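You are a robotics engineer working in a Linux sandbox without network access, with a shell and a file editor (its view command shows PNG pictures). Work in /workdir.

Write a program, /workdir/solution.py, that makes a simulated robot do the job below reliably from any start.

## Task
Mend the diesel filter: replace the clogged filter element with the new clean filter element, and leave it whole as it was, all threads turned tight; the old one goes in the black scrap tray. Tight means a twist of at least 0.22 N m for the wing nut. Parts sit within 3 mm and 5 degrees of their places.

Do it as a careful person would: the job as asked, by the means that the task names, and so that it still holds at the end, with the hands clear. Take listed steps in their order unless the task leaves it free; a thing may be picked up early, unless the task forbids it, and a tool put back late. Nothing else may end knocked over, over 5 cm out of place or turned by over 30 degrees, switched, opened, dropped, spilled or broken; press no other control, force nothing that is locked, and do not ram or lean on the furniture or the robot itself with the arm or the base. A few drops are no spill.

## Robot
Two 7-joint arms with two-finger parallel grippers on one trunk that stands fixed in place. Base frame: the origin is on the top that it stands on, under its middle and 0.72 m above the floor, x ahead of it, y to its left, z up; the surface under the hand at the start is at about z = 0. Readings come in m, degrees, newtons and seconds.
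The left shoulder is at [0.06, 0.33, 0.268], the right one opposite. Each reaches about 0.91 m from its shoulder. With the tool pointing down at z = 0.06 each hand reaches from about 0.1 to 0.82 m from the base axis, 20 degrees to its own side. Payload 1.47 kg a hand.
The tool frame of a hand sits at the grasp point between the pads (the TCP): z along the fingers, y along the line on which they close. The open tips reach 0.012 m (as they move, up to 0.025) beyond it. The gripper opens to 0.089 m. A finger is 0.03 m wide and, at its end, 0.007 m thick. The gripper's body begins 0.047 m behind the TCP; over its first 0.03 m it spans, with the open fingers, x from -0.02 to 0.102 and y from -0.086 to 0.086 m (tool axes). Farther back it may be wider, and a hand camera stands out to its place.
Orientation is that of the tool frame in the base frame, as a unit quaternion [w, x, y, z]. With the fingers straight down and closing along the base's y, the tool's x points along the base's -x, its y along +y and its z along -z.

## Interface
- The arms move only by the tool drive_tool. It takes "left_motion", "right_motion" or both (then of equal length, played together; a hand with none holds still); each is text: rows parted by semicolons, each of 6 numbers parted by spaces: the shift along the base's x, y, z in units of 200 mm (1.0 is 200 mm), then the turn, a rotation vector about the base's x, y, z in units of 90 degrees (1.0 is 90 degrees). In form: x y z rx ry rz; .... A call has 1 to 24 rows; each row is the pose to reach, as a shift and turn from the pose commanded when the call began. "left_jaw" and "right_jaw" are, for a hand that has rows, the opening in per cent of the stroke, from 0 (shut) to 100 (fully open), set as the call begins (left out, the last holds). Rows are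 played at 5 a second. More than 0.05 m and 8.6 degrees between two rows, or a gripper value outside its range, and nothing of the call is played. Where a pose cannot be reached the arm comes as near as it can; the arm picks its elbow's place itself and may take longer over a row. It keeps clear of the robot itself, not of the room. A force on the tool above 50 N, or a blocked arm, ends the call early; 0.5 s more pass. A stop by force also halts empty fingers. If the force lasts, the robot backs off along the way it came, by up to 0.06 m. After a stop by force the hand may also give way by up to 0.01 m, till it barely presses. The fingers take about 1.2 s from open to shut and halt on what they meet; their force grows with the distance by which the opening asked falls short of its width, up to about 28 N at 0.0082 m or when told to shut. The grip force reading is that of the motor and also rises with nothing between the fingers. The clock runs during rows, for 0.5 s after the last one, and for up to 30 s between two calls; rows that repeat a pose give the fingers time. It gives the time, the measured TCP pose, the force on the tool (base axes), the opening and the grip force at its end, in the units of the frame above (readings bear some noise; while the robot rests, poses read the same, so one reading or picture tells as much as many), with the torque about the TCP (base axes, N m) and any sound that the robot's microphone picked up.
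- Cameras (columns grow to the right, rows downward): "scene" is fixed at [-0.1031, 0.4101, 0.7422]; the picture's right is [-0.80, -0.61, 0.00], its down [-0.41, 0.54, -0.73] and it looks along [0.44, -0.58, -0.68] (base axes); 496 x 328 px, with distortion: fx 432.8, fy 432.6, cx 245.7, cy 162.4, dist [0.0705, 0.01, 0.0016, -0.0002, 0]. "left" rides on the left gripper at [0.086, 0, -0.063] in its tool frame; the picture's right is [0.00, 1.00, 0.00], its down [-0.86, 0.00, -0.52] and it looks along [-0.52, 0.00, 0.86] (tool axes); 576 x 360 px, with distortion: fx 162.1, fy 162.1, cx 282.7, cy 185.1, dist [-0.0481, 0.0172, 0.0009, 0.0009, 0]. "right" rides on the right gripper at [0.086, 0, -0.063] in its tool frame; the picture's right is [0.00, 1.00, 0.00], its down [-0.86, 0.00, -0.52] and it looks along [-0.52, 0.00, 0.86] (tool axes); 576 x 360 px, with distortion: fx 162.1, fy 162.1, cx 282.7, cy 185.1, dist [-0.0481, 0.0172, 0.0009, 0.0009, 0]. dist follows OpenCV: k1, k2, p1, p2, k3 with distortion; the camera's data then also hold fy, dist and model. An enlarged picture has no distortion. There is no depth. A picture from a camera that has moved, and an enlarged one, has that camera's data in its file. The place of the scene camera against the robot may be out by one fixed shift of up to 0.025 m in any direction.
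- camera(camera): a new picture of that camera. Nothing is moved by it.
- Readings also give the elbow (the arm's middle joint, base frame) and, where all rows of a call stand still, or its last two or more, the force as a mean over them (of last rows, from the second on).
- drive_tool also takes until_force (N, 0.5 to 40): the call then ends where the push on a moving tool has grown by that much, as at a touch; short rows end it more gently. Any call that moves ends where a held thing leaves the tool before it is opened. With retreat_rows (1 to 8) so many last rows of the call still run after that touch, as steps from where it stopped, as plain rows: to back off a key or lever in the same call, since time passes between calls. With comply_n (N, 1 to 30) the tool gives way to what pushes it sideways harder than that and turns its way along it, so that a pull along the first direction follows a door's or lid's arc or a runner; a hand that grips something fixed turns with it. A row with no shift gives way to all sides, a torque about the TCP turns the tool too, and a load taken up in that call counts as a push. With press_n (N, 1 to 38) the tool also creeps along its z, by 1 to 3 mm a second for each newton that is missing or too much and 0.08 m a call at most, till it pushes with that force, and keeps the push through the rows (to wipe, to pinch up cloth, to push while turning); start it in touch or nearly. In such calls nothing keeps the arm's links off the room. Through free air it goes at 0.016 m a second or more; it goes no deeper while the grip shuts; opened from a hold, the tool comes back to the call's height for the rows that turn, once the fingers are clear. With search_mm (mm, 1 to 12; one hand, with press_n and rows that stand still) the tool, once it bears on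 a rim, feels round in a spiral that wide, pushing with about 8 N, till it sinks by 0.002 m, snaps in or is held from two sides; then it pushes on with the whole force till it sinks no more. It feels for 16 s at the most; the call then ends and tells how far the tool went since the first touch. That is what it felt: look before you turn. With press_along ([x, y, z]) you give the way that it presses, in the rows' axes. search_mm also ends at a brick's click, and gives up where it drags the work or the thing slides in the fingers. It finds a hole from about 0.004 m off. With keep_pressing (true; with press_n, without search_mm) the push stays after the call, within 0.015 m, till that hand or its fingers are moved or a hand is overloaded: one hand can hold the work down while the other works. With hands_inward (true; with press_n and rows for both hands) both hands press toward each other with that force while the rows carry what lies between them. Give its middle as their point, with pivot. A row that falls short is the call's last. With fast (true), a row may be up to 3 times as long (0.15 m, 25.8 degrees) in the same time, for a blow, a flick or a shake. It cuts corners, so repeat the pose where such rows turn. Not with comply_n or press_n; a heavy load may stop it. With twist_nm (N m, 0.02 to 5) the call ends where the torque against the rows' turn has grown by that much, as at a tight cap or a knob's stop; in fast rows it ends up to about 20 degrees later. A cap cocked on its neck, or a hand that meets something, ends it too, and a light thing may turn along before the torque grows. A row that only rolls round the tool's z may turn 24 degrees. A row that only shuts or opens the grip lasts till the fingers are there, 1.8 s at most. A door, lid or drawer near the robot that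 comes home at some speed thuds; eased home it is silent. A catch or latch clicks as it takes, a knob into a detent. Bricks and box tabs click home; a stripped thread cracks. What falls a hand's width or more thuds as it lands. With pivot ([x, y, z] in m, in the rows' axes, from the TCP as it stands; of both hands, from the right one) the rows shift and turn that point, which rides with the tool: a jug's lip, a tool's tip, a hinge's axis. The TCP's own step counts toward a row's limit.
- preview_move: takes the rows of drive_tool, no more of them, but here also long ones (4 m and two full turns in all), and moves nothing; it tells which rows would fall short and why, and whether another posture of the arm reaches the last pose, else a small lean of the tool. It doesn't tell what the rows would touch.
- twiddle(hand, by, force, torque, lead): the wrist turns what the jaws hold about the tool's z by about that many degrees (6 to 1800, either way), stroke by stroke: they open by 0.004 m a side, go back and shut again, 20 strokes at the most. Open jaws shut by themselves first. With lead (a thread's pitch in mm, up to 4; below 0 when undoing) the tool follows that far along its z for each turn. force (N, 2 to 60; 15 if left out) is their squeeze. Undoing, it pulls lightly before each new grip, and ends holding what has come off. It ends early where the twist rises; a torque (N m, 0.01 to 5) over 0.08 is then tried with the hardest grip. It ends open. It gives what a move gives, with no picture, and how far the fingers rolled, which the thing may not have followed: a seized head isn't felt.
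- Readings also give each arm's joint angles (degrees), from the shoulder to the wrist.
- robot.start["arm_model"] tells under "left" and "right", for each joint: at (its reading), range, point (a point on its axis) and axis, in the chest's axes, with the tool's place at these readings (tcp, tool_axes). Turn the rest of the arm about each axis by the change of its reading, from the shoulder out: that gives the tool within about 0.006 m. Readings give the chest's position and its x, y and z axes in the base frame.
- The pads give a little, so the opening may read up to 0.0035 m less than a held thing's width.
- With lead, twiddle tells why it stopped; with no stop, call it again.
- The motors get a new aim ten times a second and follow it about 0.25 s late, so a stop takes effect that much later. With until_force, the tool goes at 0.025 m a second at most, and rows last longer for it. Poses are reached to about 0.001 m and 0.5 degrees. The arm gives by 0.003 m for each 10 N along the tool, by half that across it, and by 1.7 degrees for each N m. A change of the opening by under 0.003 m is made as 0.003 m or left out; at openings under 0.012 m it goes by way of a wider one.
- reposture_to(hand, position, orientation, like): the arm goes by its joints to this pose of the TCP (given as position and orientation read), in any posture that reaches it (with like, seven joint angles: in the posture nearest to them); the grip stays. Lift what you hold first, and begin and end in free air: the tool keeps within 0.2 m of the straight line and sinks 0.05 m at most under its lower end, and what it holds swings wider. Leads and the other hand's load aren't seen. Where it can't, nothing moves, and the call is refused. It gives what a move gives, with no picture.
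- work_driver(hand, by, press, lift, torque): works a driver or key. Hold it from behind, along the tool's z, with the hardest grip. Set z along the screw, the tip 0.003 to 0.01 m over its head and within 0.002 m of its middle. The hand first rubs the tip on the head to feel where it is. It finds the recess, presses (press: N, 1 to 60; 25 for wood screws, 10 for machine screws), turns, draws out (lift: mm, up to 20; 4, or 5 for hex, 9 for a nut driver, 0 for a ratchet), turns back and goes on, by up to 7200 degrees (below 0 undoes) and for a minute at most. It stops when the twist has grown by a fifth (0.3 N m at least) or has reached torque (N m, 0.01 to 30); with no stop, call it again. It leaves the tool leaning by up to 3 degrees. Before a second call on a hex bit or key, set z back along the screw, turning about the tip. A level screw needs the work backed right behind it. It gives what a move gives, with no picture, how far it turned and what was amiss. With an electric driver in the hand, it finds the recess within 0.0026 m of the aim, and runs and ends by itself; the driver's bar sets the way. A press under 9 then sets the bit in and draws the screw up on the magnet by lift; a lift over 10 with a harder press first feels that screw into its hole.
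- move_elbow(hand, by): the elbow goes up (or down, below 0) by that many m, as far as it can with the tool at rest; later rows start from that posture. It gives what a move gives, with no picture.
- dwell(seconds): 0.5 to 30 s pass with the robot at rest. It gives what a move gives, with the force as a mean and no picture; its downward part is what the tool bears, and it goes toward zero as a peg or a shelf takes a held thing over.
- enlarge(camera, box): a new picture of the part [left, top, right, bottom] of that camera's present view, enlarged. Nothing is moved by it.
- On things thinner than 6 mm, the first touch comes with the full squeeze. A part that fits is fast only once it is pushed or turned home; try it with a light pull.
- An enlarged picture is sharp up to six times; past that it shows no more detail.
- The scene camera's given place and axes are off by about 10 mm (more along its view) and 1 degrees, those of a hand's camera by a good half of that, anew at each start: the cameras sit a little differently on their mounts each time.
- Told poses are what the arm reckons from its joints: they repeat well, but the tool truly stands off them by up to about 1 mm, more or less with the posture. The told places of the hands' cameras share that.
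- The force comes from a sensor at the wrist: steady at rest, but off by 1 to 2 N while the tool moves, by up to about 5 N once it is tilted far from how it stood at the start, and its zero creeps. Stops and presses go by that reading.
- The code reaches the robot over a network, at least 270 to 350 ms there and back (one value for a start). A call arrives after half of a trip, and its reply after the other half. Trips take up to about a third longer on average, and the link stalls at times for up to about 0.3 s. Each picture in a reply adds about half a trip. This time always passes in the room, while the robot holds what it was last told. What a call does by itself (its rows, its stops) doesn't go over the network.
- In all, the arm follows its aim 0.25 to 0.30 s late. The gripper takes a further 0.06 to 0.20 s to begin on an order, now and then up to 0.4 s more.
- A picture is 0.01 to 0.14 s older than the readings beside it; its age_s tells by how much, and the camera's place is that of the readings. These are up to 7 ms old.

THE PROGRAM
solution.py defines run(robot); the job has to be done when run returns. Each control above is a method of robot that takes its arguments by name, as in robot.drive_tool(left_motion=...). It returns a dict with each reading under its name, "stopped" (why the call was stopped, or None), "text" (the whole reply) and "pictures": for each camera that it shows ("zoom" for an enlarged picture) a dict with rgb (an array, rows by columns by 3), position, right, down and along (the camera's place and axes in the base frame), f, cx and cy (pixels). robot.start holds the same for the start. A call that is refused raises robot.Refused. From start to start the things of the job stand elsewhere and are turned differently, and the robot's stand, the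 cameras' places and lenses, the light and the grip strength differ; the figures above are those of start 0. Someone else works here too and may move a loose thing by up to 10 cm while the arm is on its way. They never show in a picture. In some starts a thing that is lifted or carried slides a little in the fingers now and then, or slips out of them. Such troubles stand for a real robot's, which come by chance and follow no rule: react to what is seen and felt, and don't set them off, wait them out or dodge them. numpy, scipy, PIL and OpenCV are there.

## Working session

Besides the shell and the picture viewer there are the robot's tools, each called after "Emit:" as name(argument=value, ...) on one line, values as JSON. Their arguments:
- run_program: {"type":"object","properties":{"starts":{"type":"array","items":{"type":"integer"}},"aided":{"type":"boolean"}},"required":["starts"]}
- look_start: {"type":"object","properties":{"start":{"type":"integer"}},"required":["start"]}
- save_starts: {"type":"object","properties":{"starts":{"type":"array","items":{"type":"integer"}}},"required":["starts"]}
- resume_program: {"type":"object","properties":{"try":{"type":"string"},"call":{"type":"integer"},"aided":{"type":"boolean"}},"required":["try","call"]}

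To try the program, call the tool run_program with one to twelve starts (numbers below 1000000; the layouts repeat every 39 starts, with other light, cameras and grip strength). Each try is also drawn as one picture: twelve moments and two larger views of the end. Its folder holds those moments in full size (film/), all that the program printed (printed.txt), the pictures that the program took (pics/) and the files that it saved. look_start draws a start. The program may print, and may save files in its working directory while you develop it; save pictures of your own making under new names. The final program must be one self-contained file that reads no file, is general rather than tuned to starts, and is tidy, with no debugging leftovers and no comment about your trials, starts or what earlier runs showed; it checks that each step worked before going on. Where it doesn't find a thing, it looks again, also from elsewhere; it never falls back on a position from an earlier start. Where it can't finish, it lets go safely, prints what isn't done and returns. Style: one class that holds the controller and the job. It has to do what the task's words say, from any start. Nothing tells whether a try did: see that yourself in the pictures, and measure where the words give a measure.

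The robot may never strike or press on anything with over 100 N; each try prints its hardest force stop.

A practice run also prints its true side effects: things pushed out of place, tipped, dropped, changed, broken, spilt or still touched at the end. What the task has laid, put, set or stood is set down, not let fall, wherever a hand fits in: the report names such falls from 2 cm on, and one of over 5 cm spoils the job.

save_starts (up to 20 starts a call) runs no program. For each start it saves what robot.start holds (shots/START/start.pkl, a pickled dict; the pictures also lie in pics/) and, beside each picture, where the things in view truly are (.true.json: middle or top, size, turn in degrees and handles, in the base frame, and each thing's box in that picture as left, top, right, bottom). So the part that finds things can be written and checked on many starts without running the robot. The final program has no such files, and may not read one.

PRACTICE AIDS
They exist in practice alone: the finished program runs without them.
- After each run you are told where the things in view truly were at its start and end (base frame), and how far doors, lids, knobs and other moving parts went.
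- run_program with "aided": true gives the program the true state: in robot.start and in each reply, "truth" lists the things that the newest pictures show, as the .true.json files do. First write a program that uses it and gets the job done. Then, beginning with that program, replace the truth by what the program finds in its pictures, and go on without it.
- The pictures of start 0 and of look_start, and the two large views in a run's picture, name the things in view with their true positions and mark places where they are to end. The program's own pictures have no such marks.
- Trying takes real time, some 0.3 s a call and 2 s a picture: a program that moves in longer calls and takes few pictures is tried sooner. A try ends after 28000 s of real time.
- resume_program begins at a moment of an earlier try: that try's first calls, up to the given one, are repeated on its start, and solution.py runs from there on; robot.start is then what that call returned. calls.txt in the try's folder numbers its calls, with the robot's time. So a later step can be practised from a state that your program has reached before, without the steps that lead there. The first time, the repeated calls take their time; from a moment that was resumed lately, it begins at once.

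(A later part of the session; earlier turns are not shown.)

View /workdir/dev/m.png

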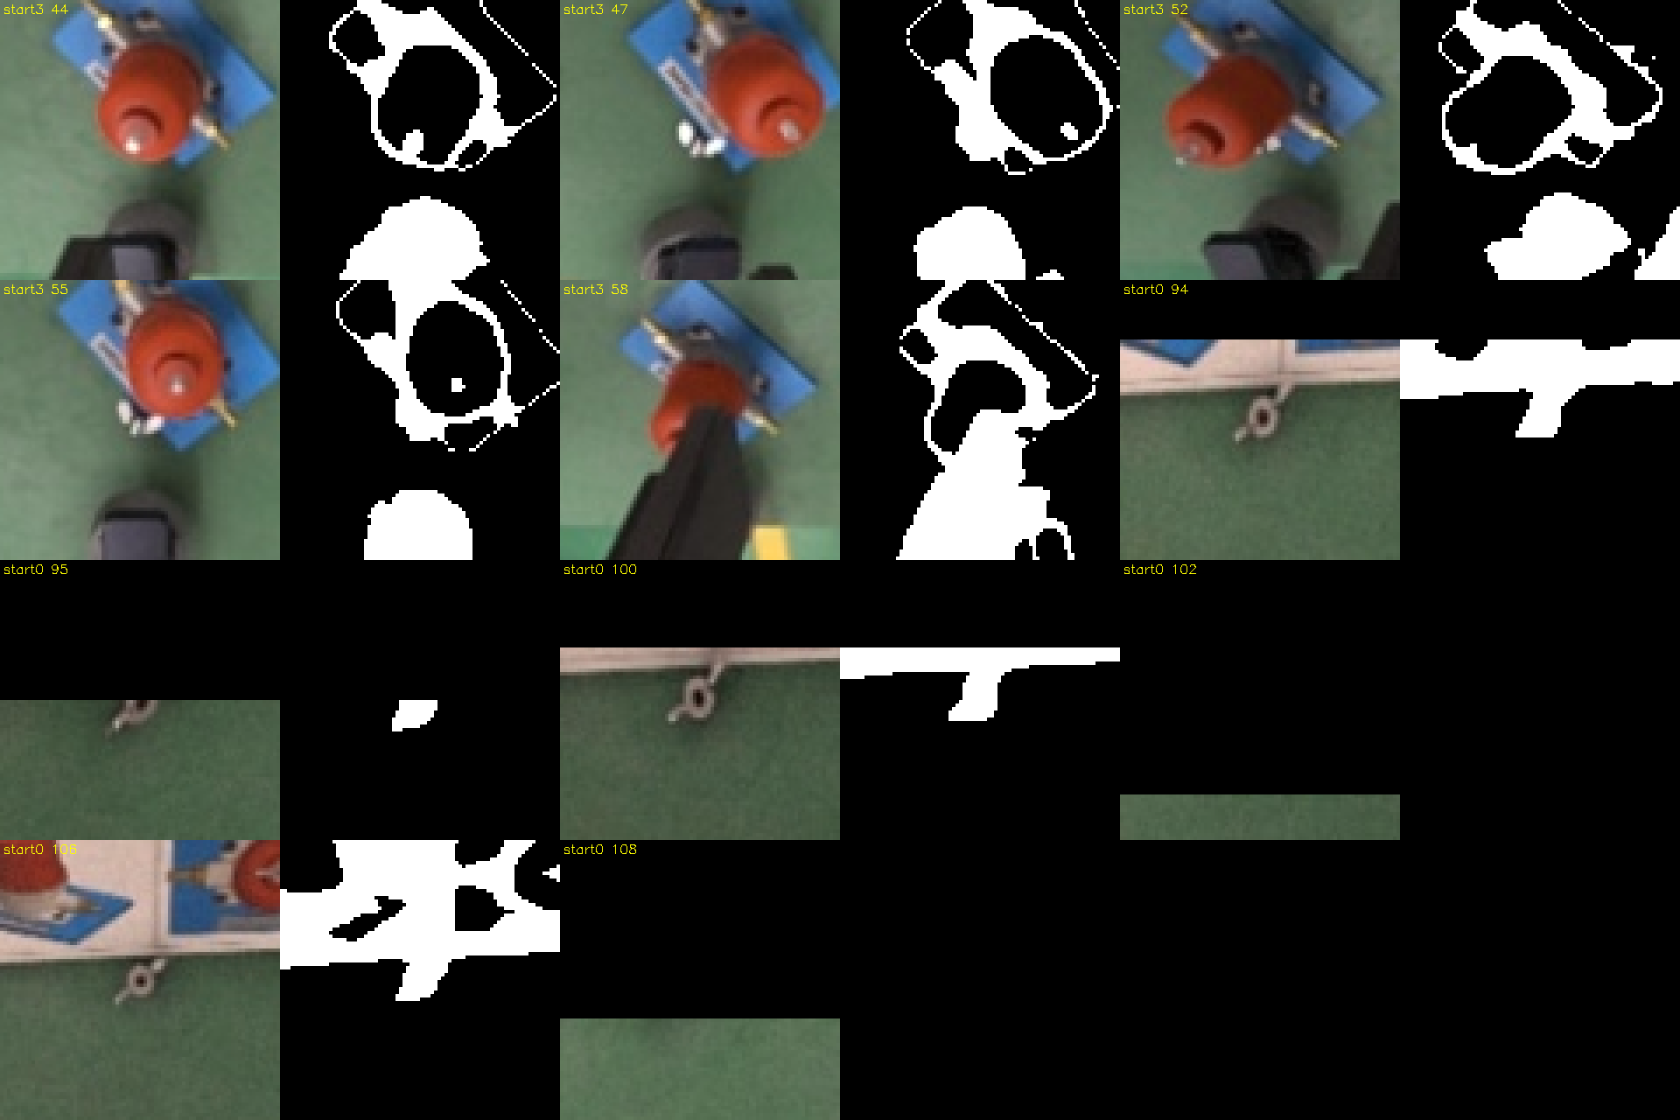

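```bash
cd /workdir && f(){ awk -v a=$2 -v b=$3 '$1>=a && $1<=b && $2~/^#/' runs/024_start$1/log.txt | grep -E "LIES|RECOV|FAIL|STOP|KEY|easiest|swung|shut|feel|ok s|use " | grep -vE "thud|easiest left.*xx" | uniq -f2 | cut -c1-${4:-170}; }; echo 4; f 4 425 581 | tail -12; for s in 5 11 16 21 29; do echo "== $s"; grep -E "LIES|RECOVERED|FAIL|STOP|REFUSED|END" runs/024_start$s/log.txt | grep -v "s.attempt" | cut -c1-190 | awk '{k=$3$4$5$6$7$8; if(k!=p)print; p=k}'; done
```

```text
4
 540 #283    easiest right [360.9 -34.5 24.1] roll 9 tilt 0 merit 35
 540 #283    easiest left [360.9 -34.5 24.1] roll -86 tilt 0 merit 31
 540 #283  use left
 540 #283     easiest left [360.9 -34.5 24.1] roll -86 tilt 0 merit 31
 540 #283      easiest left [360.9 -34.5 24.1] roll -86 tilt 0 merit 31
 552 #288      fit[62] nut ok s=0.47 c=0.65 [349.3 -42.8 9.0] y126 t90 err=[0.6 0.0 -0.0] tilt=90
 559 #290      feel 3 to z 24.1 free p=[361.3 -33.8 24.1] yaw=-143 roll=-87 tilt=0 F=[-0.1  0.  -0.2] Tz=0.00 gap=69.7 j3=-18
 563 #292      shut p=[360.6 -34.7 24.3] yaw=-144 roll=-87 tilt=0 F=[0.1 0.4 0.2] Tz=0.00 gap=44.8 j3=-18
 564 #293     easiest left [418.6 203.9 24.2] roll -0 tilt 60 merit 8
 575 #297      swung p=[418.6 204.0 211.5] yaw=-199 roll=-0 tilt=60 F=[ 2.6  0.6 -0.9] Tz=-0.20 gap=44.8 j3=40 [  -7.1  -41.5   40.1  164.3  143.3   13.1 -119.2]
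 580 #299    KEY left hand out of reach, approached as far as the arm can row 10 (row 10: the arm would meet the robot's body; short by 0.005 m and 0.0 degrees)
 580 #299    FAIL set_down the arm could not follow its way p=[418.7 204.5 72.3] yaw=-199 roll=0 tilt=60 F=[ 2.9  0.7 -0.8] Tz=-0.23 gap=44.8 j3=95
== 5
 385 #215 LIES lid ([0.387, 0.039, 0.035], 94, -180.0, '[190.9 177.9 35.0]')
 448 #245    FAIL pick_up the lid is not where it was p=[148.6 129.6 91.6] yaw=-190 roll=89 tilt=-24 F=[-0.2  0.5  0.4] Tz=0.05 gap=87.2 j3=26
END real 645 cpu 32 elbow-wall 0.216 right calibrate_camera 51 elbow-dev 0.158 right unscrew_nut 76
== 11
 297 #151    STOP stopped in row 6 (right hand): the held thing left the tool; the commanded pose is now the measured one
 297 #151    FAIL set_down the part has slipped from the fingers p=[360.5 129.9 116.0] yaw=-133 roll=10 tilt=0 F=[ 0.   0.7 -0.5] Tz=0.01 gap=0.0 j3=-3
 388 #199 LIES lid ([0.298, -0.121, 0.036], 93, -94.0, '[85.4 -109.6 36.0]')
 433 #219    STOP stopped in row 16 (right hand): the arm was blocked; the commanded pose is now the measured one
 433 #219    FAIL set_down stopped in row 16 (right hand): the arm was blocked; the commanded pose is now the measured one p=[435.3 -376.5 66.4] yaw=-187 roll=-0 tilt=59 F=[-0.1  0.2 -2.3] T
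 437 #221  STOP stopped in row 7 (right hand): the held thing left the tool; the commanded pose is now the measured one
 437 #221  FAIL back_off the part has slipped from the fingers p=[435.5 -376.5 187.5] yaw=-187 roll=-0 tilt=59 F=[-0.2  0.   0.3] Tz=-0.01 gap=0.0 j3=-61
 473 #237    STOP stopped in row 9 (right hand): the force on the tool passed its limit at 50 N (the readings are from after the stop); the commanded pose is now the me
 473 #237    FAIL pick_up stopped in row 9 (right hand): the force on the tool passed its limit at 50 N (the readings are from after the stop); the commanded pose is now the measured one p=[
 478 #240    STOP stopped in row 5 (right hand): the force on the tool passed its limit at 50 N (the readings are from after the stop); the commanded pose is now the me
 478 #240    FAIL pick_up stopped in row 5 (right hand): the force on the tool passed its limit at 50 N (the readings are from after the stop); the commanded pose is now the measured one p=[
 487 #246    FAIL pick_up the open fingers have met something p=[313.5 -589.8 72.6] yaw=-147 roll=-78 tilt=-24 F=[0.1 0.2 0.3] Tz=0.00 gap=88.9 j3=-24
END real 574 cpu 22 elbow-wall 0.102 right set_down 219 elbow-dev 0.349 right set_down 219
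== 16
 128 #83 LIES new ([0.478, -0.136, 0.038], 0, -136.0, '[187.2 118.6 38.0]')
 164 #103 RECOVERED
 177 #110 LIES new ([0.467, -0.556, 0.027], 90, 102.0, '[176.2 -301.4 27.0]')
 211 #127    STOP stopped in row 8 (right hand): the held thing left the tool; the commanded pose is now the measured one
 211 #127    FAIL set_down the part has slipped from the fingers p=[340.7 -339.4 298.8] yaw=-149 roll=-33 tilt=0 F=[-0.1  0.2  0.3] Tz=0.00 gap=9.9 j3=-2
 237 #143    FAIL pick_up the open fingers have met something p=[352.9 -330.5 58.8] yaw=-150 roll=-30 tilt=-20 F=[ 0.6 -0.4 -0.3] Tz=-0.03 gap=78.4 j3=0
END real 255 cpu 22 elbow-wall 0.39 right calibrate_camera 56 elbow-dev 0.111 right calibrate_camera 56
== 21
 469 #255 LIES new ([0.322, 0.121, 0.026], 90, 101.0, '[140.7 140.7 26.0]')
 572 #306    FAIL pick_up the clean element is not where it was p=[293.5 187.7 85.0] yaw=-114 roll=-0 tilt=-20 F=[ 0.  -0.1  0.2] Tz=-0.02 gap=78.5 j3=2
END real 742 cpu 31 elbow-wall 0.151 right set_in_tray 227 elbow-dev 0.269 right set_down 273
== 29
 476 #256 LIES old ([0.36, -0.076, 0.026], 90, -166.0, '[138.6 -131.9 26.0]')
 538 #287    FAIL pick_up the clogged element is not where it was p=[361.4 -74.6 88.9] yaw=-75 roll=-64 tilt=-2 F=[0.  0.  0.6] Tz=-0.01 gap=77.6 j3=6
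 597 #317 RECOVERED
 608 #323  FAIL pick_up the open fingers have met something p=[243.9 -198.3 56.7] yaw=-150 roll=5 tilt=-2 F=[-0.2 -0.6  1. ] Tz=-0.03 gap=78.4 j3=2
END real 689 cpu 31 elbow-wall 0.186 right set_in_tray 309 elbow-dev 0.08 right pick_up 238
```

```bash
cd /workdir && wc -l src/*.py && cat src/a_head.py
```

```text
  369 src/a_head.py
  267 src/b_vision.py
  788 src/c_job.py
 1424 total
"""Replace the clogged element of the diesel filter.

The filter is a stack on a centre stud: element, brass clamp cup, lid, wing nut. The robot unscrews the nut, lays
nut, lid and cup on the bench, sets the old element in the scrap tray, threads the new element, cup, lid and nut
back on, and tightens the nut against the wrist's torque sensor. Things are found by their colours and measured by
fitting the edges of their shapes to enlarged hand camera pictures. Lengths are in m and angles in degrees.
"""
from types import SimpleNamespace

import cv2
import numpy as np
from scipy.optimize import least_squares
from scipy.spatial import ConvexHull
from scipy.spatial.transform import Rotation

UP = np.array([0.0, 0.0, 1.0])

# The robot.
SHOULDERS = {"right": np.array([0.06, -0.33, 0.268]), "left": np.array([0.06, 0.33, 0.268])}
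SIDES = {"right": 1, "left": -1}
UPPER_ARM, FOREARM, WRIST_OFFSET, HAND_LENGTH = 0.2977, 0.3511, 0.076, 0.2468
SHORTEST_REACH, LONGEST_REACH = 0.135, 0.633    # shoulder to wrist
LARGEST_ROLL = 150
ROW_UNITS = np.array([0.2] * 3 + [90] * 3)
STROKE = 0.0888             # the gripper's full opening
FINGER_TIPS = 0.025         # how far the finger tips reach beyond the TCP at most
PAD = 0.015                 # half the width of a finger
POLE = np.array([(0, 0, 0.03, 0.055), (0.035, 0, 0.1, 0.032), (-0.02, 0, 0.1, 0.035), (-0.09, 0, 0.1, 0.035),
                 (-0.12, 0, 0.79, 0.07)] + [(0.02 - 0.21 * z, 0, z, 0.025) for z in np.arange(0.14, 0.76, 0.035)])
FOLDING = [(0.3, 30, 0.42), (0.2, 65, 0.63), (0.2, 160, 0.63)]    # radius, bearing, height: from ready to at rest

# The job.
STUD_TOP = 0.152
THREAD_START = 0.1425       # where the nut's base rests before the thread takes it
PITCH = 0.00125
TIGHT = 0.4                 # N m, well over the 0.22 that is asked
FIRM = 0.3                  # N m, enough where further turning adds no more
CRUISE = 0.18               # whatever hangs lowest from the hand travels at this height
KEEP_HAND = 0.015           # hands are changed only for this much more clearance
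TALL = 0.275                # the height given to whatever hides the bench, such as the leaflet
ROOMY = 0.035               # more clearance than this is no better
LEAST_TILT, LARGEST_TILT = -33, 60      # beyond these the camera or the wrist would meet the bench
SURE = 0.48                 # a fit with this score ends a search
NUT_GAP = 0.058             # the open fingers pass the wings
TRIES = 5
STAND_OFF = 0.045           # a laden hand stays back by this much to see past its load
LOOKOUTS = np.array([(0.30, -0.12, 0.42), (0.27, 0.10, 0.42), (0.34, -0.32, 0.42), (0.22, -0.02, 0.45),
                     (0.44, -0.20, 0.42), (0.26, 0.24, 0.42)])
CALIBRATION = [(0, 0, 0.3, 0), (0.03, 0.07, 0.22, 0), (0, 0, 0.205, 90), (0, 0, 0.205, 0), (0.03, -0.05, 0.205, -45),
               (0, 0, 0.205, -90)]      # views of the filter: back from it, aside, height, roll
FUMBLING = [np.zeros(3)] + [radius * np.array([np.cos(k * 2.4), np.sin(k * 2.4), 0])
                            for k, radius in enumerate(np.linspace(0.001, 0.002, 5))]    # offsets to try on the stud
MAP = np.stack(np.meshgrid(np.arange(-0.3, 1.1, 0.01), np.arange(-1.1, 0.7, 0.01), [0.0], indexing="ij"), -1)[:, :, 0]
SECTION_CELL = 0.00025


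# ---------------------------------------------------------------- geometry

def unit(vectors):
    return vectors / (np.linalg.norm(vectors, axis=-1, keepdims=True) + 1e-12)


def wrap(angle):
    return (angle + 180) % 360 - 180


def turn(axis, angle):
    return Rotation.from_rotvec(np.radians(angle) * np.asarray(axis, float)).as_matrix()


def heading(vector):
    return np.degrees(np.arctan2(vector[..., 1], vector[..., 0]))


def direction(angle):
    return np.stack([np.cos(np.radians(angle)), np.sin(np.radians(angle)), np.zeros_like(angle, float)], -1)


def stances_at(places, yaws, tilt=0):
    """A stance is a pose of the tool: x, y, z, yaw and tilt. These are all that join the places with the yaws."""
    return np.array([[*place, yaw, tilt] for place in np.atleast_2d(places) for yaw in yaws], float)


def tool_axes(stances):
    """Fingers down, turned by the yaw, then tilted about the closing line (above 0: the camera goes up)."""
    return Rotation.from_euler("ZY", stances[..., 3:] + (0, 180), degrees=True).as_matrix()


def shifted(stance, shift):
    return stance + np.r_[shift, 0, 0]


def drawn_back(stance, distance):
    return shifted(stance, -distance * tool_axes(stance)[:, 2])


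def roll_at(hand, stances):
    """The roll of the wrist; it is 0 where the camera stands on the side away from the shoulder."""
    return wrap(heading(stances[..., :3] - SHOULDERS[hand]) - 180 - stances[..., 3])


def yaw_at(hand, place, roll):
    return heading(place - SHOULDERS[hand]) - 180 - roll


def polar_stance(hand, radius, bearing, height):
    """A stance given from the shoulder, its bearing counted toward the other arm, with no roll."""
    bearing *= SIDES[hand]
    return np.r_[(SHOULDERS[hand] + radius * direction(bearing))[:2], height, bearing - 180, 0]


def arm_plane(hand, stances):
    """The arm's bearing, and its elbow and wrist (out, up) in the upright plane through the shoulder."""
    along = tool_axes(stances)[..., 2]
    flange = stances[..., :3] - HAND_LENGTH * along - SHOULDERS[hand]
    out = direction(heading(flange))
    wrist = flange - WRIST_OFFSET * unit(np.cross(np.cross(out, UP), along))
    wrist = np.stack([np.sum(wrist * out, -1), wrist[..., 2]], -1)
    span = np.linalg.norm(wrist, axis=-1)
    cosine = (UPPER_ARM ** 2 + span ** 2 - FOREARM ** 2) / (2 * UPPER_ARM * span)
    lean = np.arctan2(wrist[..., 0], wrist[..., 1]) - np.arccos(np.clip(cosine, -1, 1))
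    return heading(flange), UPPER_ARM * np.stack([np.sin(lean), np.cos(lean)], -1), wrist


def upright_joints(hand, stances):
    """The joint angles with the whole arm in one upright plane; a sideways lean of the tool is left out."""
    bearing, elbow, wrist = arm_plane(hand, stances)
    shoulder = heading(elbow[..., ::-1]) - 10.2
    forearm = heading((wrist - elbow)[..., ::-1]) + 12.8
    roll = roll_at(hand, stances)
    bend = 180 - forearm - stances[..., 4] * np.cos(np.radians(roll))
    return wrap(np.stack([SIDES[hand] * bearing, shoulder, 0 * roll, forearm - shoulder, 0 * roll, bend, SIDES[hand] * roll], -1))


def points_outward(hand, stances):
    """Whether the fingers point straight away from the shoulder. The arm gets there by its joints, as on the way the
    hand lines up with the forearm."""
    return (stances[..., 4] > 10) & (abs(roll_at(hand, stances)) < 4)


def strains_wrist(hand, stances):
    """Whether the wrist would roll too far, or the forearm turn too far about itself for a sideways lean."""
    roll, tilt = roll_at(hand, stances), stances[:, 4]
    twisted = abs(tilt * np.sin(np.radians(roll))) > 1.7 * upright_joints(hand, stances)[:, 5]
    return (abs(roll) > LARGEST_ROLL) | (twisted & (abs(tilt) > 10) & ~points_outward(hand, stances))


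def arm_balls(hand, stances):
    """Balls (x, y, z, radius) that cover the arm, for each stance: the first five stay near the shoulder."""
    bearing, elbow, wrist = arm_plane(hand, stances)
    out, aside = direction(bearing), direction(bearing - 90 * SIDES[hand])
    origin = 0 * elbow
    forearm = wrist - elbow
    joints = [(origin - (0, 0.21), 0, 0.06), (origin - (0, 0.11), 0, 0.05), (origin, 0, 0.06), (origin, -0.085, 0.052),
              (0.3 * elbow, -0.06, 0.05), (0.65 * elbow, 0, 0.06), (elbow, 0, 0.052), (elbow, 0.075, 0.05),
              (elbow + 0.4 * forearm, 0.01, 0.06), (elbow + 0.75 * forearm, 0.055, 0.045), (wrist, 0.075, 0.04),
              (wrist, 0, 0.045)]
    return np.stack([np.c_[SHOULDERS[hand] + at[:, :1] * out + at[:, 1:] * UP + offset * aside, np.full(len(at), radius)]
                     for at, offset, radius in joints], 1)


def hand_balls(stances, gap, load=()):
    """Balls that cover the gripper, its camera and its load, for each stance: the first eight are clear of the tips."""
    finger = [(0.02, -0.11, 0.042), (0.045 + gap / 4, -0.055, 0.022), (gap / 2 + 0.012, -0.022, 0.018),
              (gap / 2 + 0.005, 0.008, 0.016)]
    balls = np.array([(0.086, 0, -0.066, 0.02), (0.06, 0, -0.11, 0.016), (0, 0, -0.18, 0.047), (0, 0, -0.25, 0.047),
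                      *[(0, side * y, z, radius) for y, z, radius in finger for side in (-1, 1)], *load])
    centres = stances[:, None, :3] + np.einsum("nij,bj->nbi", tool_axes(stances), balls[:, :3])
    return np.dstack([centres, np.broadcast_to(balls[:, 3], centres.shape[:2])])


def gaps_to_balls(balls, others):
    """For each stance, the least gap between its balls and the others."""
    apart = np.linalg.norm(balls[..., :, None, :3] - others[..., None, :, :3], axis=-1)
    return (apart - balls[..., :, None, 3] - others[..., None, :, 3]).min((-1, -2))


def gaps_to_posts(balls, posts):
    """For each stance, the least gap between its balls and upright posts (x, y, radius, top)."""
    aside = np.hypot(balls[..., :1] - posts[:, 0], balls[..., 1:2] - posts[:, 1]) - posts[:, 2]
    above = balls[..., 2:3] - posts[:, 3]
    apart = np.hypot(np.maximum(aside, 0), np.maximum(above, 0)) + np.minimum(np.maximum(aside, above), 0)
    return (apart - balls[..., 3:]).min((-1, -2), initial=1)


def within_reach(hand, stances):
    """The stances, drawn in toward the shoulder where the arm could not stretch so far."""
    bearing, _, wrist = arm_plane(hand, stances)
    excess = wrist[:, 0] - np.sqrt(np.maximum(LONGEST_REACH ** 2 - wrist[:, 1] ** 2, 0))
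    return np.c_[stances[:, :3] - np.maximum(excess, 0)[:, None] * direction(bearing), stances[:, 3:]]


def route(hand, start, goal, height, swing):
    """Three legs of stances: up, across and down. Across runs straight (swing 0) or round the shoulder (swing 1)."""
    ends = np.array([start, goal])
    outs = ends[:, :3] - SHOULDERS[hand]
    radius, bearing = np.linspace(*np.c_[np.hypot(outs[:, 0], outs[:, 1]), heading(outs)], 20).T
    across = np.linspace(start, goal, 20)
    across[:, :3] += swing * (SHOULDERS[hand] + radius[:, None] * direction(bearing) - across[:, :3])
    across[:, 2] = height
    return [within_reach(hand, leg) for leg in (np.linspace(start, across[0], 8), across, np.linspace(across[-1], goal, 8))]


def spaced(stances, step):
    """Stances along a way, no more than a step and 7.5 degrees apart; the first is left out."""
    stances = np.c_[stances[:, :3], np.unwrap(stances[:, 3], period=360), stances[:, 4]]
    moves = np.diff(stances, axis=0)
    sizes = np.maximum(np.linalg.norm(moves[:, :3], axis=1) / step, np.linalg.norm(moves[:, 3:], axis=1) / 7.5)
    progress = np.r_[0, np.cumsum(sizes)]
    marks = np.linspace(0, progress[-1], int(progress[-1]) + 2)[1:]
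    return np.stack([np.interp(marks, progress, column) for column in stances.T], 1)


# ---------------------------------------------------------------- shapes

def make_body(profiles, blocks):
    """The edges of a body made of turned profiles (r, z; counter-clockwise) and convex blocks, given in mm."""
    edges, walls, planes = [], [], []
    section = np.zeros((680, 200), np.uint8)
    for profile in profiles:
        line = np.array(profile, float) / 1000
        cv2.fillPoly(section, [np.rint(line / SECTION_CELL).astype(np.int32)], 1)
        sides = np.roll(line, -1, 0) - line
        normals = unit(sides)[:, ::-1] * (1, -1)
        for i, (r, z) in enumerate(line):
            if r > 0:
                out = direction(np.linspace(0, 360, 24 + int(r * 1500), endpoint=False))
                faces = [out * nr + UP * nz for nr, nz in normals[[i - 1, i]]]
                edges.append(np.stack([out * r + UP * z, np.cross(UP, out), *faces], 1))
            if r + abs(sides[i, 0]) > 0 and abs(normals[i, 0]) > 0.1:
                count = int(np.linalg.norm(sides[i]) * 500) + 1
                walls += [[*(line[i] + sides[i] * (k + 0.5) / count), *normals[i]] for k in range(count)]
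    for block in blocks:
        hull = ConvexHull(np.array(block, float) / 1000)
        planes.append(np.unique(hull.equations.round(6), axis=0))
        for face, others in enumerate(hull.neighbors):
            for k, other in enumerate(others):
                n1, n2 = hull.equations[[face, other], :3]
                if face < other and n1 @ n2 < 0.999:
                    a, b = hull.points[np.delete(hull.simplices[face], k)]
                    count = int(np.sqrt(np.linalg.norm(b - a) * 4500)) + 1
                    edges.append([[a + (b - a) * (i + 0.5) / count, unit(b - a), n1, n2] for i in range(count)])
    return SimpleNamespace(edges=np.concatenate(edges), walls=np.reshape(walls, (-1, 4)), planes=planes,
                           section=cv2.erode(section, np.ones((3, 3), np.uint8)))


def make_thing(label, colours, profiles=(), blocks=(), tilts=(0,), leans=(), posts=(), **facts):
    body = make_body(profiles, blocks)
    points = body.edges[:, 0]
    return SimpleNamespace(label=label, colours=colours, profiles=profiles, blocks=blocks, body=body, points=points,
                           tilts=tilts, leans=leans, posts=posts,
                           radius=np.hypot(points[:, 0], points[:, 1]).max(), height=points[:, 2].max(), **facts)


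def slab(half_length, half_width, height):
    return [(x * half_length, y * half_width, z) for x in (-1, 1) for y in (-1, 1) for z in (0, height)]


BOWL = [(0, 8), (8, 8), (33, 20), (38.6, 51.5), (38.6, 53.5), (32, 53.5), (32, 22), (4, 22), (4, 150.7), (3, 152), (0, 152)]
ELEMENT = [(5.1, 0), (27, 0), (27, 3), (26.3, 3), (26.3, 71), (27, 71), (27, 75), (5.1, 75)]
CUP = [(5, 0), (20, 0), (20, 4), (12, 4), (12, 16), (5, 16)]
LID = [(4.4, 0), (31, 0), (31, 8), (39, 8), (39, 10.5), (34.5, 10.5), (34.5, 58), (34, 65), (29, 72), (15.2, 74),
       (15.2, 89), (4.4, 89)]
HUB = [(4.4, 0), (9, 0), (9, 12), (4.4, 12)]
WING = [(4.6, 12), (15.5, 23), (21, 22.6), (22.7, 14.4), (8.5, 0.2)]
FILTER_POSTS = [(0, 0, 0.104, 0.007), (0, 0, 0.04, 0.165)] + [(x, 0, 0.013, 0.045) for x in (-0.08, -0.055, 0.055, 0.08)]
TRAY_POSTS = [(0, 0, 0.096, 0.004)] + [(0.017 * x, 0.016 * y, 0.004, 0.04) for x in range(-4, 5) for y in range(-4, 5)
                                       if 4 in (abs(x), abs(y))]

# seat: the height of a part's base on the stud; grip: the TCP over that base; width: the gap between the pads;
# tilts: those at which it can come to rest; rights: a tilt from which it falls back upright; waist: where on its axis
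# it is taken when it has fallen over, and its width there; leans: tilts of the tool for taking it in a narrow place.
THINGS = {
    "filter": make_thing("filter", ("blue", "red"), [BOWL], [slab(85, 60, 7)], posts=FILTER_POSTS, floor=0.007),
    "tray": make_thing("scrap tray", ("dark",), [], [slab(70, 65, 40)], posts=TRAY_POSTS, floor=0.0045),
    "old": make_thing("clogged element", ("dark",), [ELEMENT], seat=0.022, grip=0.0855, width=0.053,
                      tilts=(0, 90), rights=28, waist=(0.0375, 0.053), leans=(-35, -20, 20, 35)),
    "new": make_thing("clean element", ("yellow", "pale"), [ELEMENT], seat=0.022, grip=0.0855, width=0.053,
                      tilts=(0, 90), rights=10, waist=(0.048, 0.053), leans=(-35, -20, 20, 35)),
    "cup": make_thing("clamp cup", ("yellow",), [CUP], seat=0.097, grip=0.030, width=0.0235,
                      tilts=(0, 123, 180), rights=40, waist=(0.002, 0.04)),
    "lid": make_thing("lid", ("red",), [LID], seat=0.046, grip=0.0995, width=0.029,
                      tilts=(0, 93), rights=10, waist=(0.04, 0.069)),
    "nut": make_thing("wing nut", ("grey",), [HUB], [[(side * x, y, z) for x, z in WING for y in (-1.9, 1.9)] for side in (-1, 1)],
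                      seat=0.135, grip=0.0265, width=0.0175, tilts=(0, 90, 123), rights=30, waist=(0.0144, 0.045)),
}


def filter_body(stack):
    """The bowl with the given parts seated on its stud; the nut is left out, as it turns."""
    parts = [THINGS[name] for name in stack if name != "nut"]
    seated = [np.add(profile, (0, 1000 * part.seat)) for part in parts for profile in part.profiles]
    return make_body([BOWL] + seated, THINGS["filter"].blocks)


def make_pose(place, axes):
    return SimpleNamespace(place=place, axes=axes)


def middle_of(thing, pose):
    return pose.place + pose.axes[:, 2] * thing.height / 2


def points_of(thing, pose):
    return thing.points @ pose.axes.T + pose.place


def tilt_of(pose):
    return np.degrees(np.arccos(np.clip(pose.axes[2, 2], -1, 1)))


def is_upright(pose):
    return tilt_of(pose) < 15


def posts_of(thing, pose):
    """Upright posts (x, y, radius, top) that cover a thing; the first spans all of its footprint."""
    if thing.posts:
        return [(*(pose.place + pose.axes @ (x, y, 0))[:2], radius, top) for x, y, radius, top in thing.posts]
    middle, points = middle_of(thing, pose)[:2], points_of(thing, pose)
    return [(*middle, np.linalg.norm(points[:, :2] - middle, axis=1).max(), points[:, 2].max())]


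def next_rest(thing, tilt, largest_turn):
    """The most upright tilt at which a fallen part can be left after turning it by so much at most."""
    return next((rest for rest in (thing.rights, thing.tilts[1]) if tilt - rest <= largest_turn), 360 - thing.tilts[1])


def waist_grasps(thing, pose, yaws, tilt):
    """Stances that have a part's waist as deep between the pads as the surface under it allows."""
    height, width = thing.waist
    waist = pose.place + height * pose.axes[:, 2]
    depth = min((waist[2] - points_of(thing, pose)[:, 2].min() - 0.0005) / direction(abs(tilt)).sum(), PAD)
    tips = FINGER_TIPS + 0.0004 - 2.5 * (width - 0.018) ** 2
    stances = stances_at(waist, yaws, tilt)
    stances[:, :3] += tool_axes(stances) @ (np.sign(tilt) * (PAD - depth), 0, depth - tips)
    return stances


def grasps(thing, pose):
    """The stances in which a part can be taken, their costs, and the part's width between the pads."""
    axis, tilt, all_round = pose.axes[:, 2], tilt_of(pose), np.arange(0, 360, 10)
    if is_upright(pose):
        yaws = heading(pose.axes[:, 0]) + (np.array([0, 180]) if thing.blocks else all_round)
        best, leans, width = stances_at(pose.place + thing.grip * axis, yaws), thing.leans, thing.width
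    else:
        yaws = heading(axis) + (all_round if tilt > 165 else np.array([0, 180]))
        turning = tilt - next_rest(thing, tilt, LARGEST_TILT - LEAST_TILT + 3)
        best = waist_grasps(thing, pose, yaws if tilt > 165 else yaws[1:], np.clip(LARGEST_TILT - round(turning), LEAST_TILT, 0))
        leans, width = (0, -20, 20, 35), thing.waist[1]
    stances = np.vstack([best, *[waist_grasps(thing, pose, yaws, lean) for lean in leans]])
    return stances, (np.arange(len(stances)) >= len(best)) * (0.015 + 4e-4 * abs(stances[:, 4])), width


def resting_poses(thing, point, tilt):
    """The poses in which a thing can rest at that tilt with its middle over a point of the surface under it."""
    if tilt % 180:
        rolls = (72, 90, 108) if thing.blocks and tilt == 90 else (90,)
        choices = [turn(UP, yaw) @ turn((0, 1, 0), tilt) @ turn(UP, roll) for yaw in range(0, 360, 15) for roll in rolls]
    else:
        choices = [turn(UP, yaw) @ turn((0, 1, 0), tilt) for yaw in (range(0, 180, 6) if thing.blocks else (0,))]
    return [(point - np.r_[axes[:2, 2] * thing.height / 2, (thing.points @ axes[2]).min()], axes) for axes in choices]


def lies_over(point, thing, pose):
    """Whether a point is over the footprint of the tray or of the filter's plate."""
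    return np.all(abs((point - pose.place) @ pose.axes)[:2] < np.max(thing.blocks[0], 0)[:2] / 1000)
```

```bash
cd /workdir && cat src/b_vision.py
```

```text
# ---------------------------------------------------------------- pictures

def make_view(picture, tcp, tool, gap, mount):
    view = SimpleNamespace(picture=picture, tcp=tcp, tool=tool, gap=gap, cache={})
    view.size = np.array(picture["rgb"].shape[1::-1])
    view.image = cv2.GaussianBlur(np.sqrt(picture["rgb"].astype(np.float32) / 255), (0, 0), 0.8)
    return aim(view, mount)


def told_mount(picture, tcp, tool):
    """A mount is a camera's pose in the tool's frame: its position and a rotation vector."""
    axes = np.array([picture[key] for key in ("right", "down", "along")])
    return np.r_[(picture["position"] - tcp) @ tool, Rotation.from_matrix((axes @ tool).T).as_rotvec()]


def aim(view, mount):
    view.mount, view.eye = mount, view.tcp + view.tool @ mount[:3]
    view.axes = (view.tool @ Rotation.from_rotvec(mount[3:]).as_matrix()).T
    return view


def project(view, points):
    seen = (points - view.eye) @ view.axes.T
    x, y = np.moveaxis(seen[..., :2] / np.maximum(seen[..., 2:], 1e-3), -1, 0)
    picture = view.picture
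    if picture.get("dist") is not None:
        k1, k2, p1, p2, k3 = picture["dist"]
        r2 = np.minimum(x * x + y * y, 6.0)
        gain = 1 + r2 * (k1 + r2 * (k2 + r2 * k3))
        x, y = x * gain + 2 * p1 * x * y + p2 * (r2 + 2 * x * x), y * gain + p1 * (r2 + 2 * y * y) + 2 * p2 * x * y
    return np.stack([picture["cx"] + picture["f"] * x, picture["cy"] + picture.get("fy", picture["f"]) * y], -1)


def on_level(view, pixel, height):
    """Where the ray through a pixel meets the level plane at that height."""
    picture = view.picture
    lens = np.array([[picture["f"], 0, picture["cx"]], [0, picture.get("fy", picture["f"]), picture["cy"]], [0, 0, 1]])
    dist = None if picture.get("dist") is None else np.array(picture["dist"], float)
    ray = np.r_[cv2.undistortPoints(np.array([[pixel]], float), lens, dist)[0, 0], 1] @ view.axes
    return view.eye + ray * (height - view.eye[2]) / min(ray[2], -1e-3)


def sample(image, pixels):
    pixels = np.clip(pixels, -10, 5000).astype(np.float32)
    return cv2.remap(image, pixels[..., 0], pixels[..., 1], cv2.INTER_LINEAR)


def square(size):
    return np.ones((size, size), np.uint8)


def colours(view):
    """Masks of the colours in a view, judged against the green of the bench."""
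    if "colours" not in view.cache:
        logs = np.log(cv2.GaussianBlur(view.picture["rgb"].astype(np.float32), (0, 0), 0.9) + 4)
        tones = np.dstack([logs[..., 0] - logs[..., 1], logs[..., 2] - logs[..., 1], logs[..., 1]])
        green = (tones[..., 0] + tones[..., 1] < -0.25) & (abs(tones[..., 0] - tones[..., 1]) < 0.4)
        bench_tone = np.median(tones[green], 0) if green.sum() > 500 else (-0.22, -0.22, 4.6)
        red, blue, light = np.moveaxis(tones - bench_tone, -1, 0)
        bench = (red + blue < 0.26) & (abs(red - blue) < 0.3)
        grey = ~bench & (red - blue > -0.45) & (red - blue < 0.6)
        masks = dict(bench=bench, grey=grey, dark=grey & (light < -0.15), pale=grey & (light > 0), blue=blue - red > 0.55,
                     red=(red > 0.85) & (red + blue > 0.3), yellow=(red - blue > 0.65) & (red + blue <= 0.3))
        view.cache["colours"] = {name: mask.astype(np.uint8) for name, mask in masks.items()}
    return view.cache["colours"]


def silhouette(view, thing, pose):
    """The mask of a thing's convex outline, and the area of that outline, also beyond the picture."""
    hull = cv2.convexHull(np.clip(project(view, points_of(thing, pose)), -2000, 2000).astype(np.int32))
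    return cv2.fillConvexPoly(np.zeros(view.size[::-1], np.uint8), hull, 1), max(cv2.contourArea(hull), 1)


def colour_share(view, thing, pose):
    """The share of a thing's outline that is filled with its own colours."""
    inside, area = silhouette(view, thing, pose)
    return sum((colours(view)[colour] & inside).sum() for colour in thing.colours) / area


def patches(view, thing, known):
    """Where the middle of a thing may be: at patches of its colours, of about its size, that are no part of the known
    things and have bench or those things round them."""
    masks, found = colours(view), []
    ground, taken = masks["bench"].astype(float), np.zeros_like(masks["bench"])
    for name, pose in known.items():
        inside = cv2.dilate(silhouette(view, THINGS[name], pose)[0], square(5))
        ground = np.maximum(ground, 0.4 * inside)
        if name != "filter":
            taken |= inside & (masks["dark"] if name == "tray" else 1)
    full = max(2 * thing.radius, thing.height) * 2 * thing.radius
    for colour in thing.colours:
        mask = cv2.morphologyEx(masks[colour] & (1 - taken), cv2.MORPH_CLOSE, square(3))
        count, labels, stats, centres = cv2.connectedComponentsWithStats(mask)
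        for label in np.flatnonzero(stats[1:count, cv2.CC_STAT_AREA] >= 10) + 1:
            point = on_level(view, centres[label], 0.005 if colour == "blue" else 0.55 * thing.height)
            area = stats[label, cv2.CC_STAT_AREA] * ((point - view.eye) @ view.axes[2] / view.picture["f"]) ** 2
            if 0.04 * full < area < 2.5 * full and -0.1 < point[0] < 0.85 and -0.85 < point[1] < 0.55:
                patch = (labels == label).astype(np.uint8)
                ring = cv2.dilate(patch, square(15)) > cv2.dilate(patch, square(7))
                merit = ground[ring].mean() * min(area / (0.25 * full), 1)
                if merit > 0.03:
                    found.append((merit, point))
    return [point for _, point in sorted(found, key=lambda patch: -patch[0])]


def bare_bench(view, points):
    return sample(cv2.morphologyEx(colours(view)["bench"], cv2.MORPH_OPEN, square(7)), project(view, points)) > 0


def find_walls(bare):
    """The two walls of the corner, as the square pair of lines that the bench runs along: rows of nx, ny, offset."""
    _, labels, stats, _ = cv2.connectedComponentsWithStats(cv2.morphologyEx(bare.astype(np.uint8), cv2.MORPH_OPEN, square(3)))
    cells = MAP[(labels > 0) & (stats[labels, cv2.CC_STAT_AREA] > 400)][:, :2]
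    if len(cells) == 0:
        raise RuntimeError("the bench is not to be seen")

    def corner(angle):
        normals = direction(np.array([angle, angle - 90]))[:, :2]
        depth = cells @ normals.T
        return np.sum(depth > depth.max(0) - 0.025), np.c_[normals, np.sort(depth, 0)[-20] + 0.005]

    return max((corner(angle) for angle in range(-20, 66)), key=lambda found: found[0])[1]


# ---------------------------------------------------------------- fitting shapes to pictures

def outline(view, body, place, axes):
    """The edges of a body that the view sees: points and directions, in the body's frame."""
    eye = (view.eye - place) @ axes
    points, tangents, n1, n2 = body.edges.transpose(1, 0, 2)
    front1, front2 = (np.sum((eye - points) * normal, 1) > 0 for normal in (n1, n2))
    keep = (front1 != front2) | (front1 & (np.sum(n1 * n2, 1) < 0.8))
    points, tangents = [points[keep]], [tangents[keep]]

    r, z, nr, nz = body.walls.T
    cosine = (nr * r - nz * (eye[2] - z)) / (nr * np.hypot(*eye[:2]) + 1e-12)
    keep = abs(cosine) < 1
    for side in (-1, 1):
        out = direction(heading(eye) + side * np.degrees(np.arccos(cosine[keep])))
        points.append(out * r[keep, None] + UP * z[keep, None])
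        tangents.append(UP * nr[keep, None] - out * nz[keep, None])
    points, tangents = np.concatenate(points), np.concatenate(tangents)

    rays = points[:, None] + unit(eye - points)[:, None] * np.geomspace(0.001, 0.14, 40)[:, None]
    rows = np.clip(rays[..., 2] / SECTION_CELL + 0.5, 0, body.section.shape[0] - 1).astype(int)
    columns = np.minimum(np.hypot(rays[..., 0], rays[..., 1]) / SECTION_CELL + 0.5, body.section.shape[1] - 1).astype(int)
    hidden = (body.section[rows, columns] > 0) & (rays[..., 2] > 0)
    for planes in body.planes:
        hidden |= (rays @ planes[:, :3].T + planes[:, 3]).max(-1) < -0.0002
    x, y, z = np.moveaxis((rays @ axes.T + place - view.tcp) @ view.tool, -1, 0)
    hidden |= (abs(x) < 0.017) & (z < FINGER_TIPS) & (z > -0.06) & (abs(abs(y) - view.gap / 2 - 0.006) < 0.0068)
    pixels = project(view, points @ axes.T + place)
    keep = ~hidden.any(1) & ((pixels > 4) & (pixels < view.size - 5)).all(1)
    return points[keep], tangents[keep]


def seen_edges(view, body, place, axes):
    """The visible edge points of a body, with their pixels and the normals to them in the picture."""
    points, tangents = outline(view, body, place, axes)
    world = points @ axes.T + place
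    pixels = project(view, world)
    along = unit(project(view, world + 1e-4 * tangents @ axes.T) - pixels)
    return points, pixels, along[:, ::-1] * (-1, 1)


def edge_field(view, blur):
    """For each pixel, the direction of the colour edge there, as a double-angle vector of length up to 1."""
    if blur not in view.cache:
        gx, gy = (cv2.Sobel(view.image, -1, *order, scale=1 / 8) for order in ((1, 0), (0, 1)))
        xx, yy, xy = (gx * gx).sum(2), (gy * gy).sum(2), (gx * gy).sum(2)
        view.cache[blur] = cv2.GaussianBlur(np.dstack([xx - yy, 2 * xy]) / (xx + yy + 0.02 ** 2)[..., None], (0, 0), blur)
    return view.cache[blur]


def agreement(view, body, place, axes, shifts=((0, 0, 0),), blur=0.7):
    """How well the picture's edges bear the body out (up to 1), for each shift of its place."""
    points, _, normals = seen_edges(view, body, place, axes)
    if len(points) < 40:
        return np.zeros(len(shifts))
    thin = slice(None, None, 1 + len(points) // 250)
    nx, ny = normals[thin].T
    field = sample(edge_field(view, blur), project(view, points[thin] @ axes.T + place + np.array(shifts)[:, None]))
    return np.mean(field[..., 0] * (nx * nx - ny * ny) + field[..., 1] * 2 * nx * ny, 1)


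def match_edges(view, body, place, axes, reach):
    """For each edge point of the body, the picture's edge within so many pixels, with a weight."""
    points, pixels, normals = seen_edges(view, body, place, axes)
    if len(points) == 0:
        return points, pixels, normals, np.zeros(0)
    steps = np.arange(-reach - 1, reach + 1.01, 0.5)
    lines = pixels[:, None] + steps[:, None] * normals[:, None]
    shades = sum(sample(view.image, lines + k * normals[:, None, ::-1] * (-1, 1)) for k in (-1, 0, 1)) / 3
    slope = np.linalg.norm(shades[:, 2:] - shades[:, :-2], axis=2)
    before, here, after = slope[:, :-2], slope[:, 1:-1], slope[:, 2:]
    merit = np.minimum(here, 0.06) * (here >= before) * (here > after) * np.exp(-(steps[2:-2] / reach) ** 2)
    best = np.arange(len(points)), merit.argmax(1)
    bend = np.maximum(2 * here[best] - before[best] - after[best], 1e-6)
    offset = steps[2:-2][best[1]] + np.clip(0.25 * (after[best] - before[best]) / bend, -0.25, 0.25)
    weight = np.clip((here[best] - 0.008) / 0.03, 0, 1) * (merit[best] > 0)
    return points, pixels + offset[:, None] * normals, normals, weight


def misfit(view, matches, place, axes):
    points, pixels, normals, weight = matches
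    return np.sum((project(view, points @ axes.T + place) - pixels) * normals, 1) * weight


def refine(view, body, place, axes, slack, reaches=(4, 3, 2)):
    """Fit a pose to the edges. Slack is how far it may give: along x, y, z in m, and about them in degrees."""
    slack = np.array(slack, float)
    free = np.flatnonzero(slack)

    def moved(x):
        change = np.zeros(6)
        change[free] = x * slack[free]
        return place + change[:3], Rotation.from_rotvec(change[3:], degrees=True).as_matrix() @ axes

    x = np.zeros(len(free))
    for reach in reaches:
        matches = match_edges(view, body, *moved(x), reach)
        x = least_squares(lambda x: np.r_[misfit(view, matches, *moved(x)), x], x, loss="cauchy", f_scale=reach / 3, max_nfev=12).x
    place, axes = moved(x)
    return SimpleNamespace(place=place, axes=axes, score=agreement(view, body, place, axes)[0])


def locate(view, body, poses, reach, slack, lifts=(0,)):
    """Search round each pose, sideways within reach and at the given lifts, then refine the best finds."""
    pixel = np.linalg.norm(poses[0][0] - view.eye) / view.picture["f"]
    step = max(2 * pixel, reach / 16)
    line = np.arange(-round(reach / step), round(reach / step) + 1) * step
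    shifts = np.array([(x, y, z) for x in line for y in line for z in lifts])
    blur = round(max(1.5, 0.6 * step / pixel))
    finds = []
    for place, axes in poses:
        scores = agreement(view, body, place, axes, shifts, blur)
        finds.append((scores.max(), place + shifts[scores.argmax()], axes))
    finds.sort(key=lambda find: -find[0])
    fits = [refine(view, body, place, axes, slack, (2 * blur + 2, 4, 3, 2)) for _, place, axes in finds[:3]]
    return max(fits, key=lambda fit: fit.score)


def calibrate(views, body, place, axes):
    """The camera's true mount, and the pose of a standing body, from several views of that body."""
    told = views[0].mount
    fits = [locate(view, body, [(place, axes)], 0.02, (0.02, 0.02, 0.01, 1, 1, 6), (-0.008, 0, 0.008)) for view in views]
    poses = [(fit.place, fit.axes) for fit in fits]
    scale = np.array([0.005] * 3 + [0.01] * 3 + [0.02, 0.02, 10])

    def unpack(x):
        for view in views:
            aim(view, told + x[:6] * scale[:6])
        return place + np.r_[x[6:8] * scale[6:8], 0], turn(UP, x[8] * scale[8]) @ axes

    def residuals(x, matches):
        pose = unpack(x)
        return np.concatenate([misfit(view, match, *pose) for view, match in zip(views, matches)] + [x])

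    x = np.zeros(9)
    for reach in (3, 4, 3, 2):
        matches = [match_edges(view, body, *pose, reach) for view, pose in zip(views, poses)]
        x = least_squares(residuals, x, args=(matches,), loss="cauchy", f_scale=reach / 3, max_nfev=25).x
        poses = [unpack(x)] * len(views)
    score = min(agreement(view, body, *poses[0])[0] for view in views)
    return views[0].mount, SimpleNamespace(place=poses[0][0], axes=poses[0][1], score=score)
```

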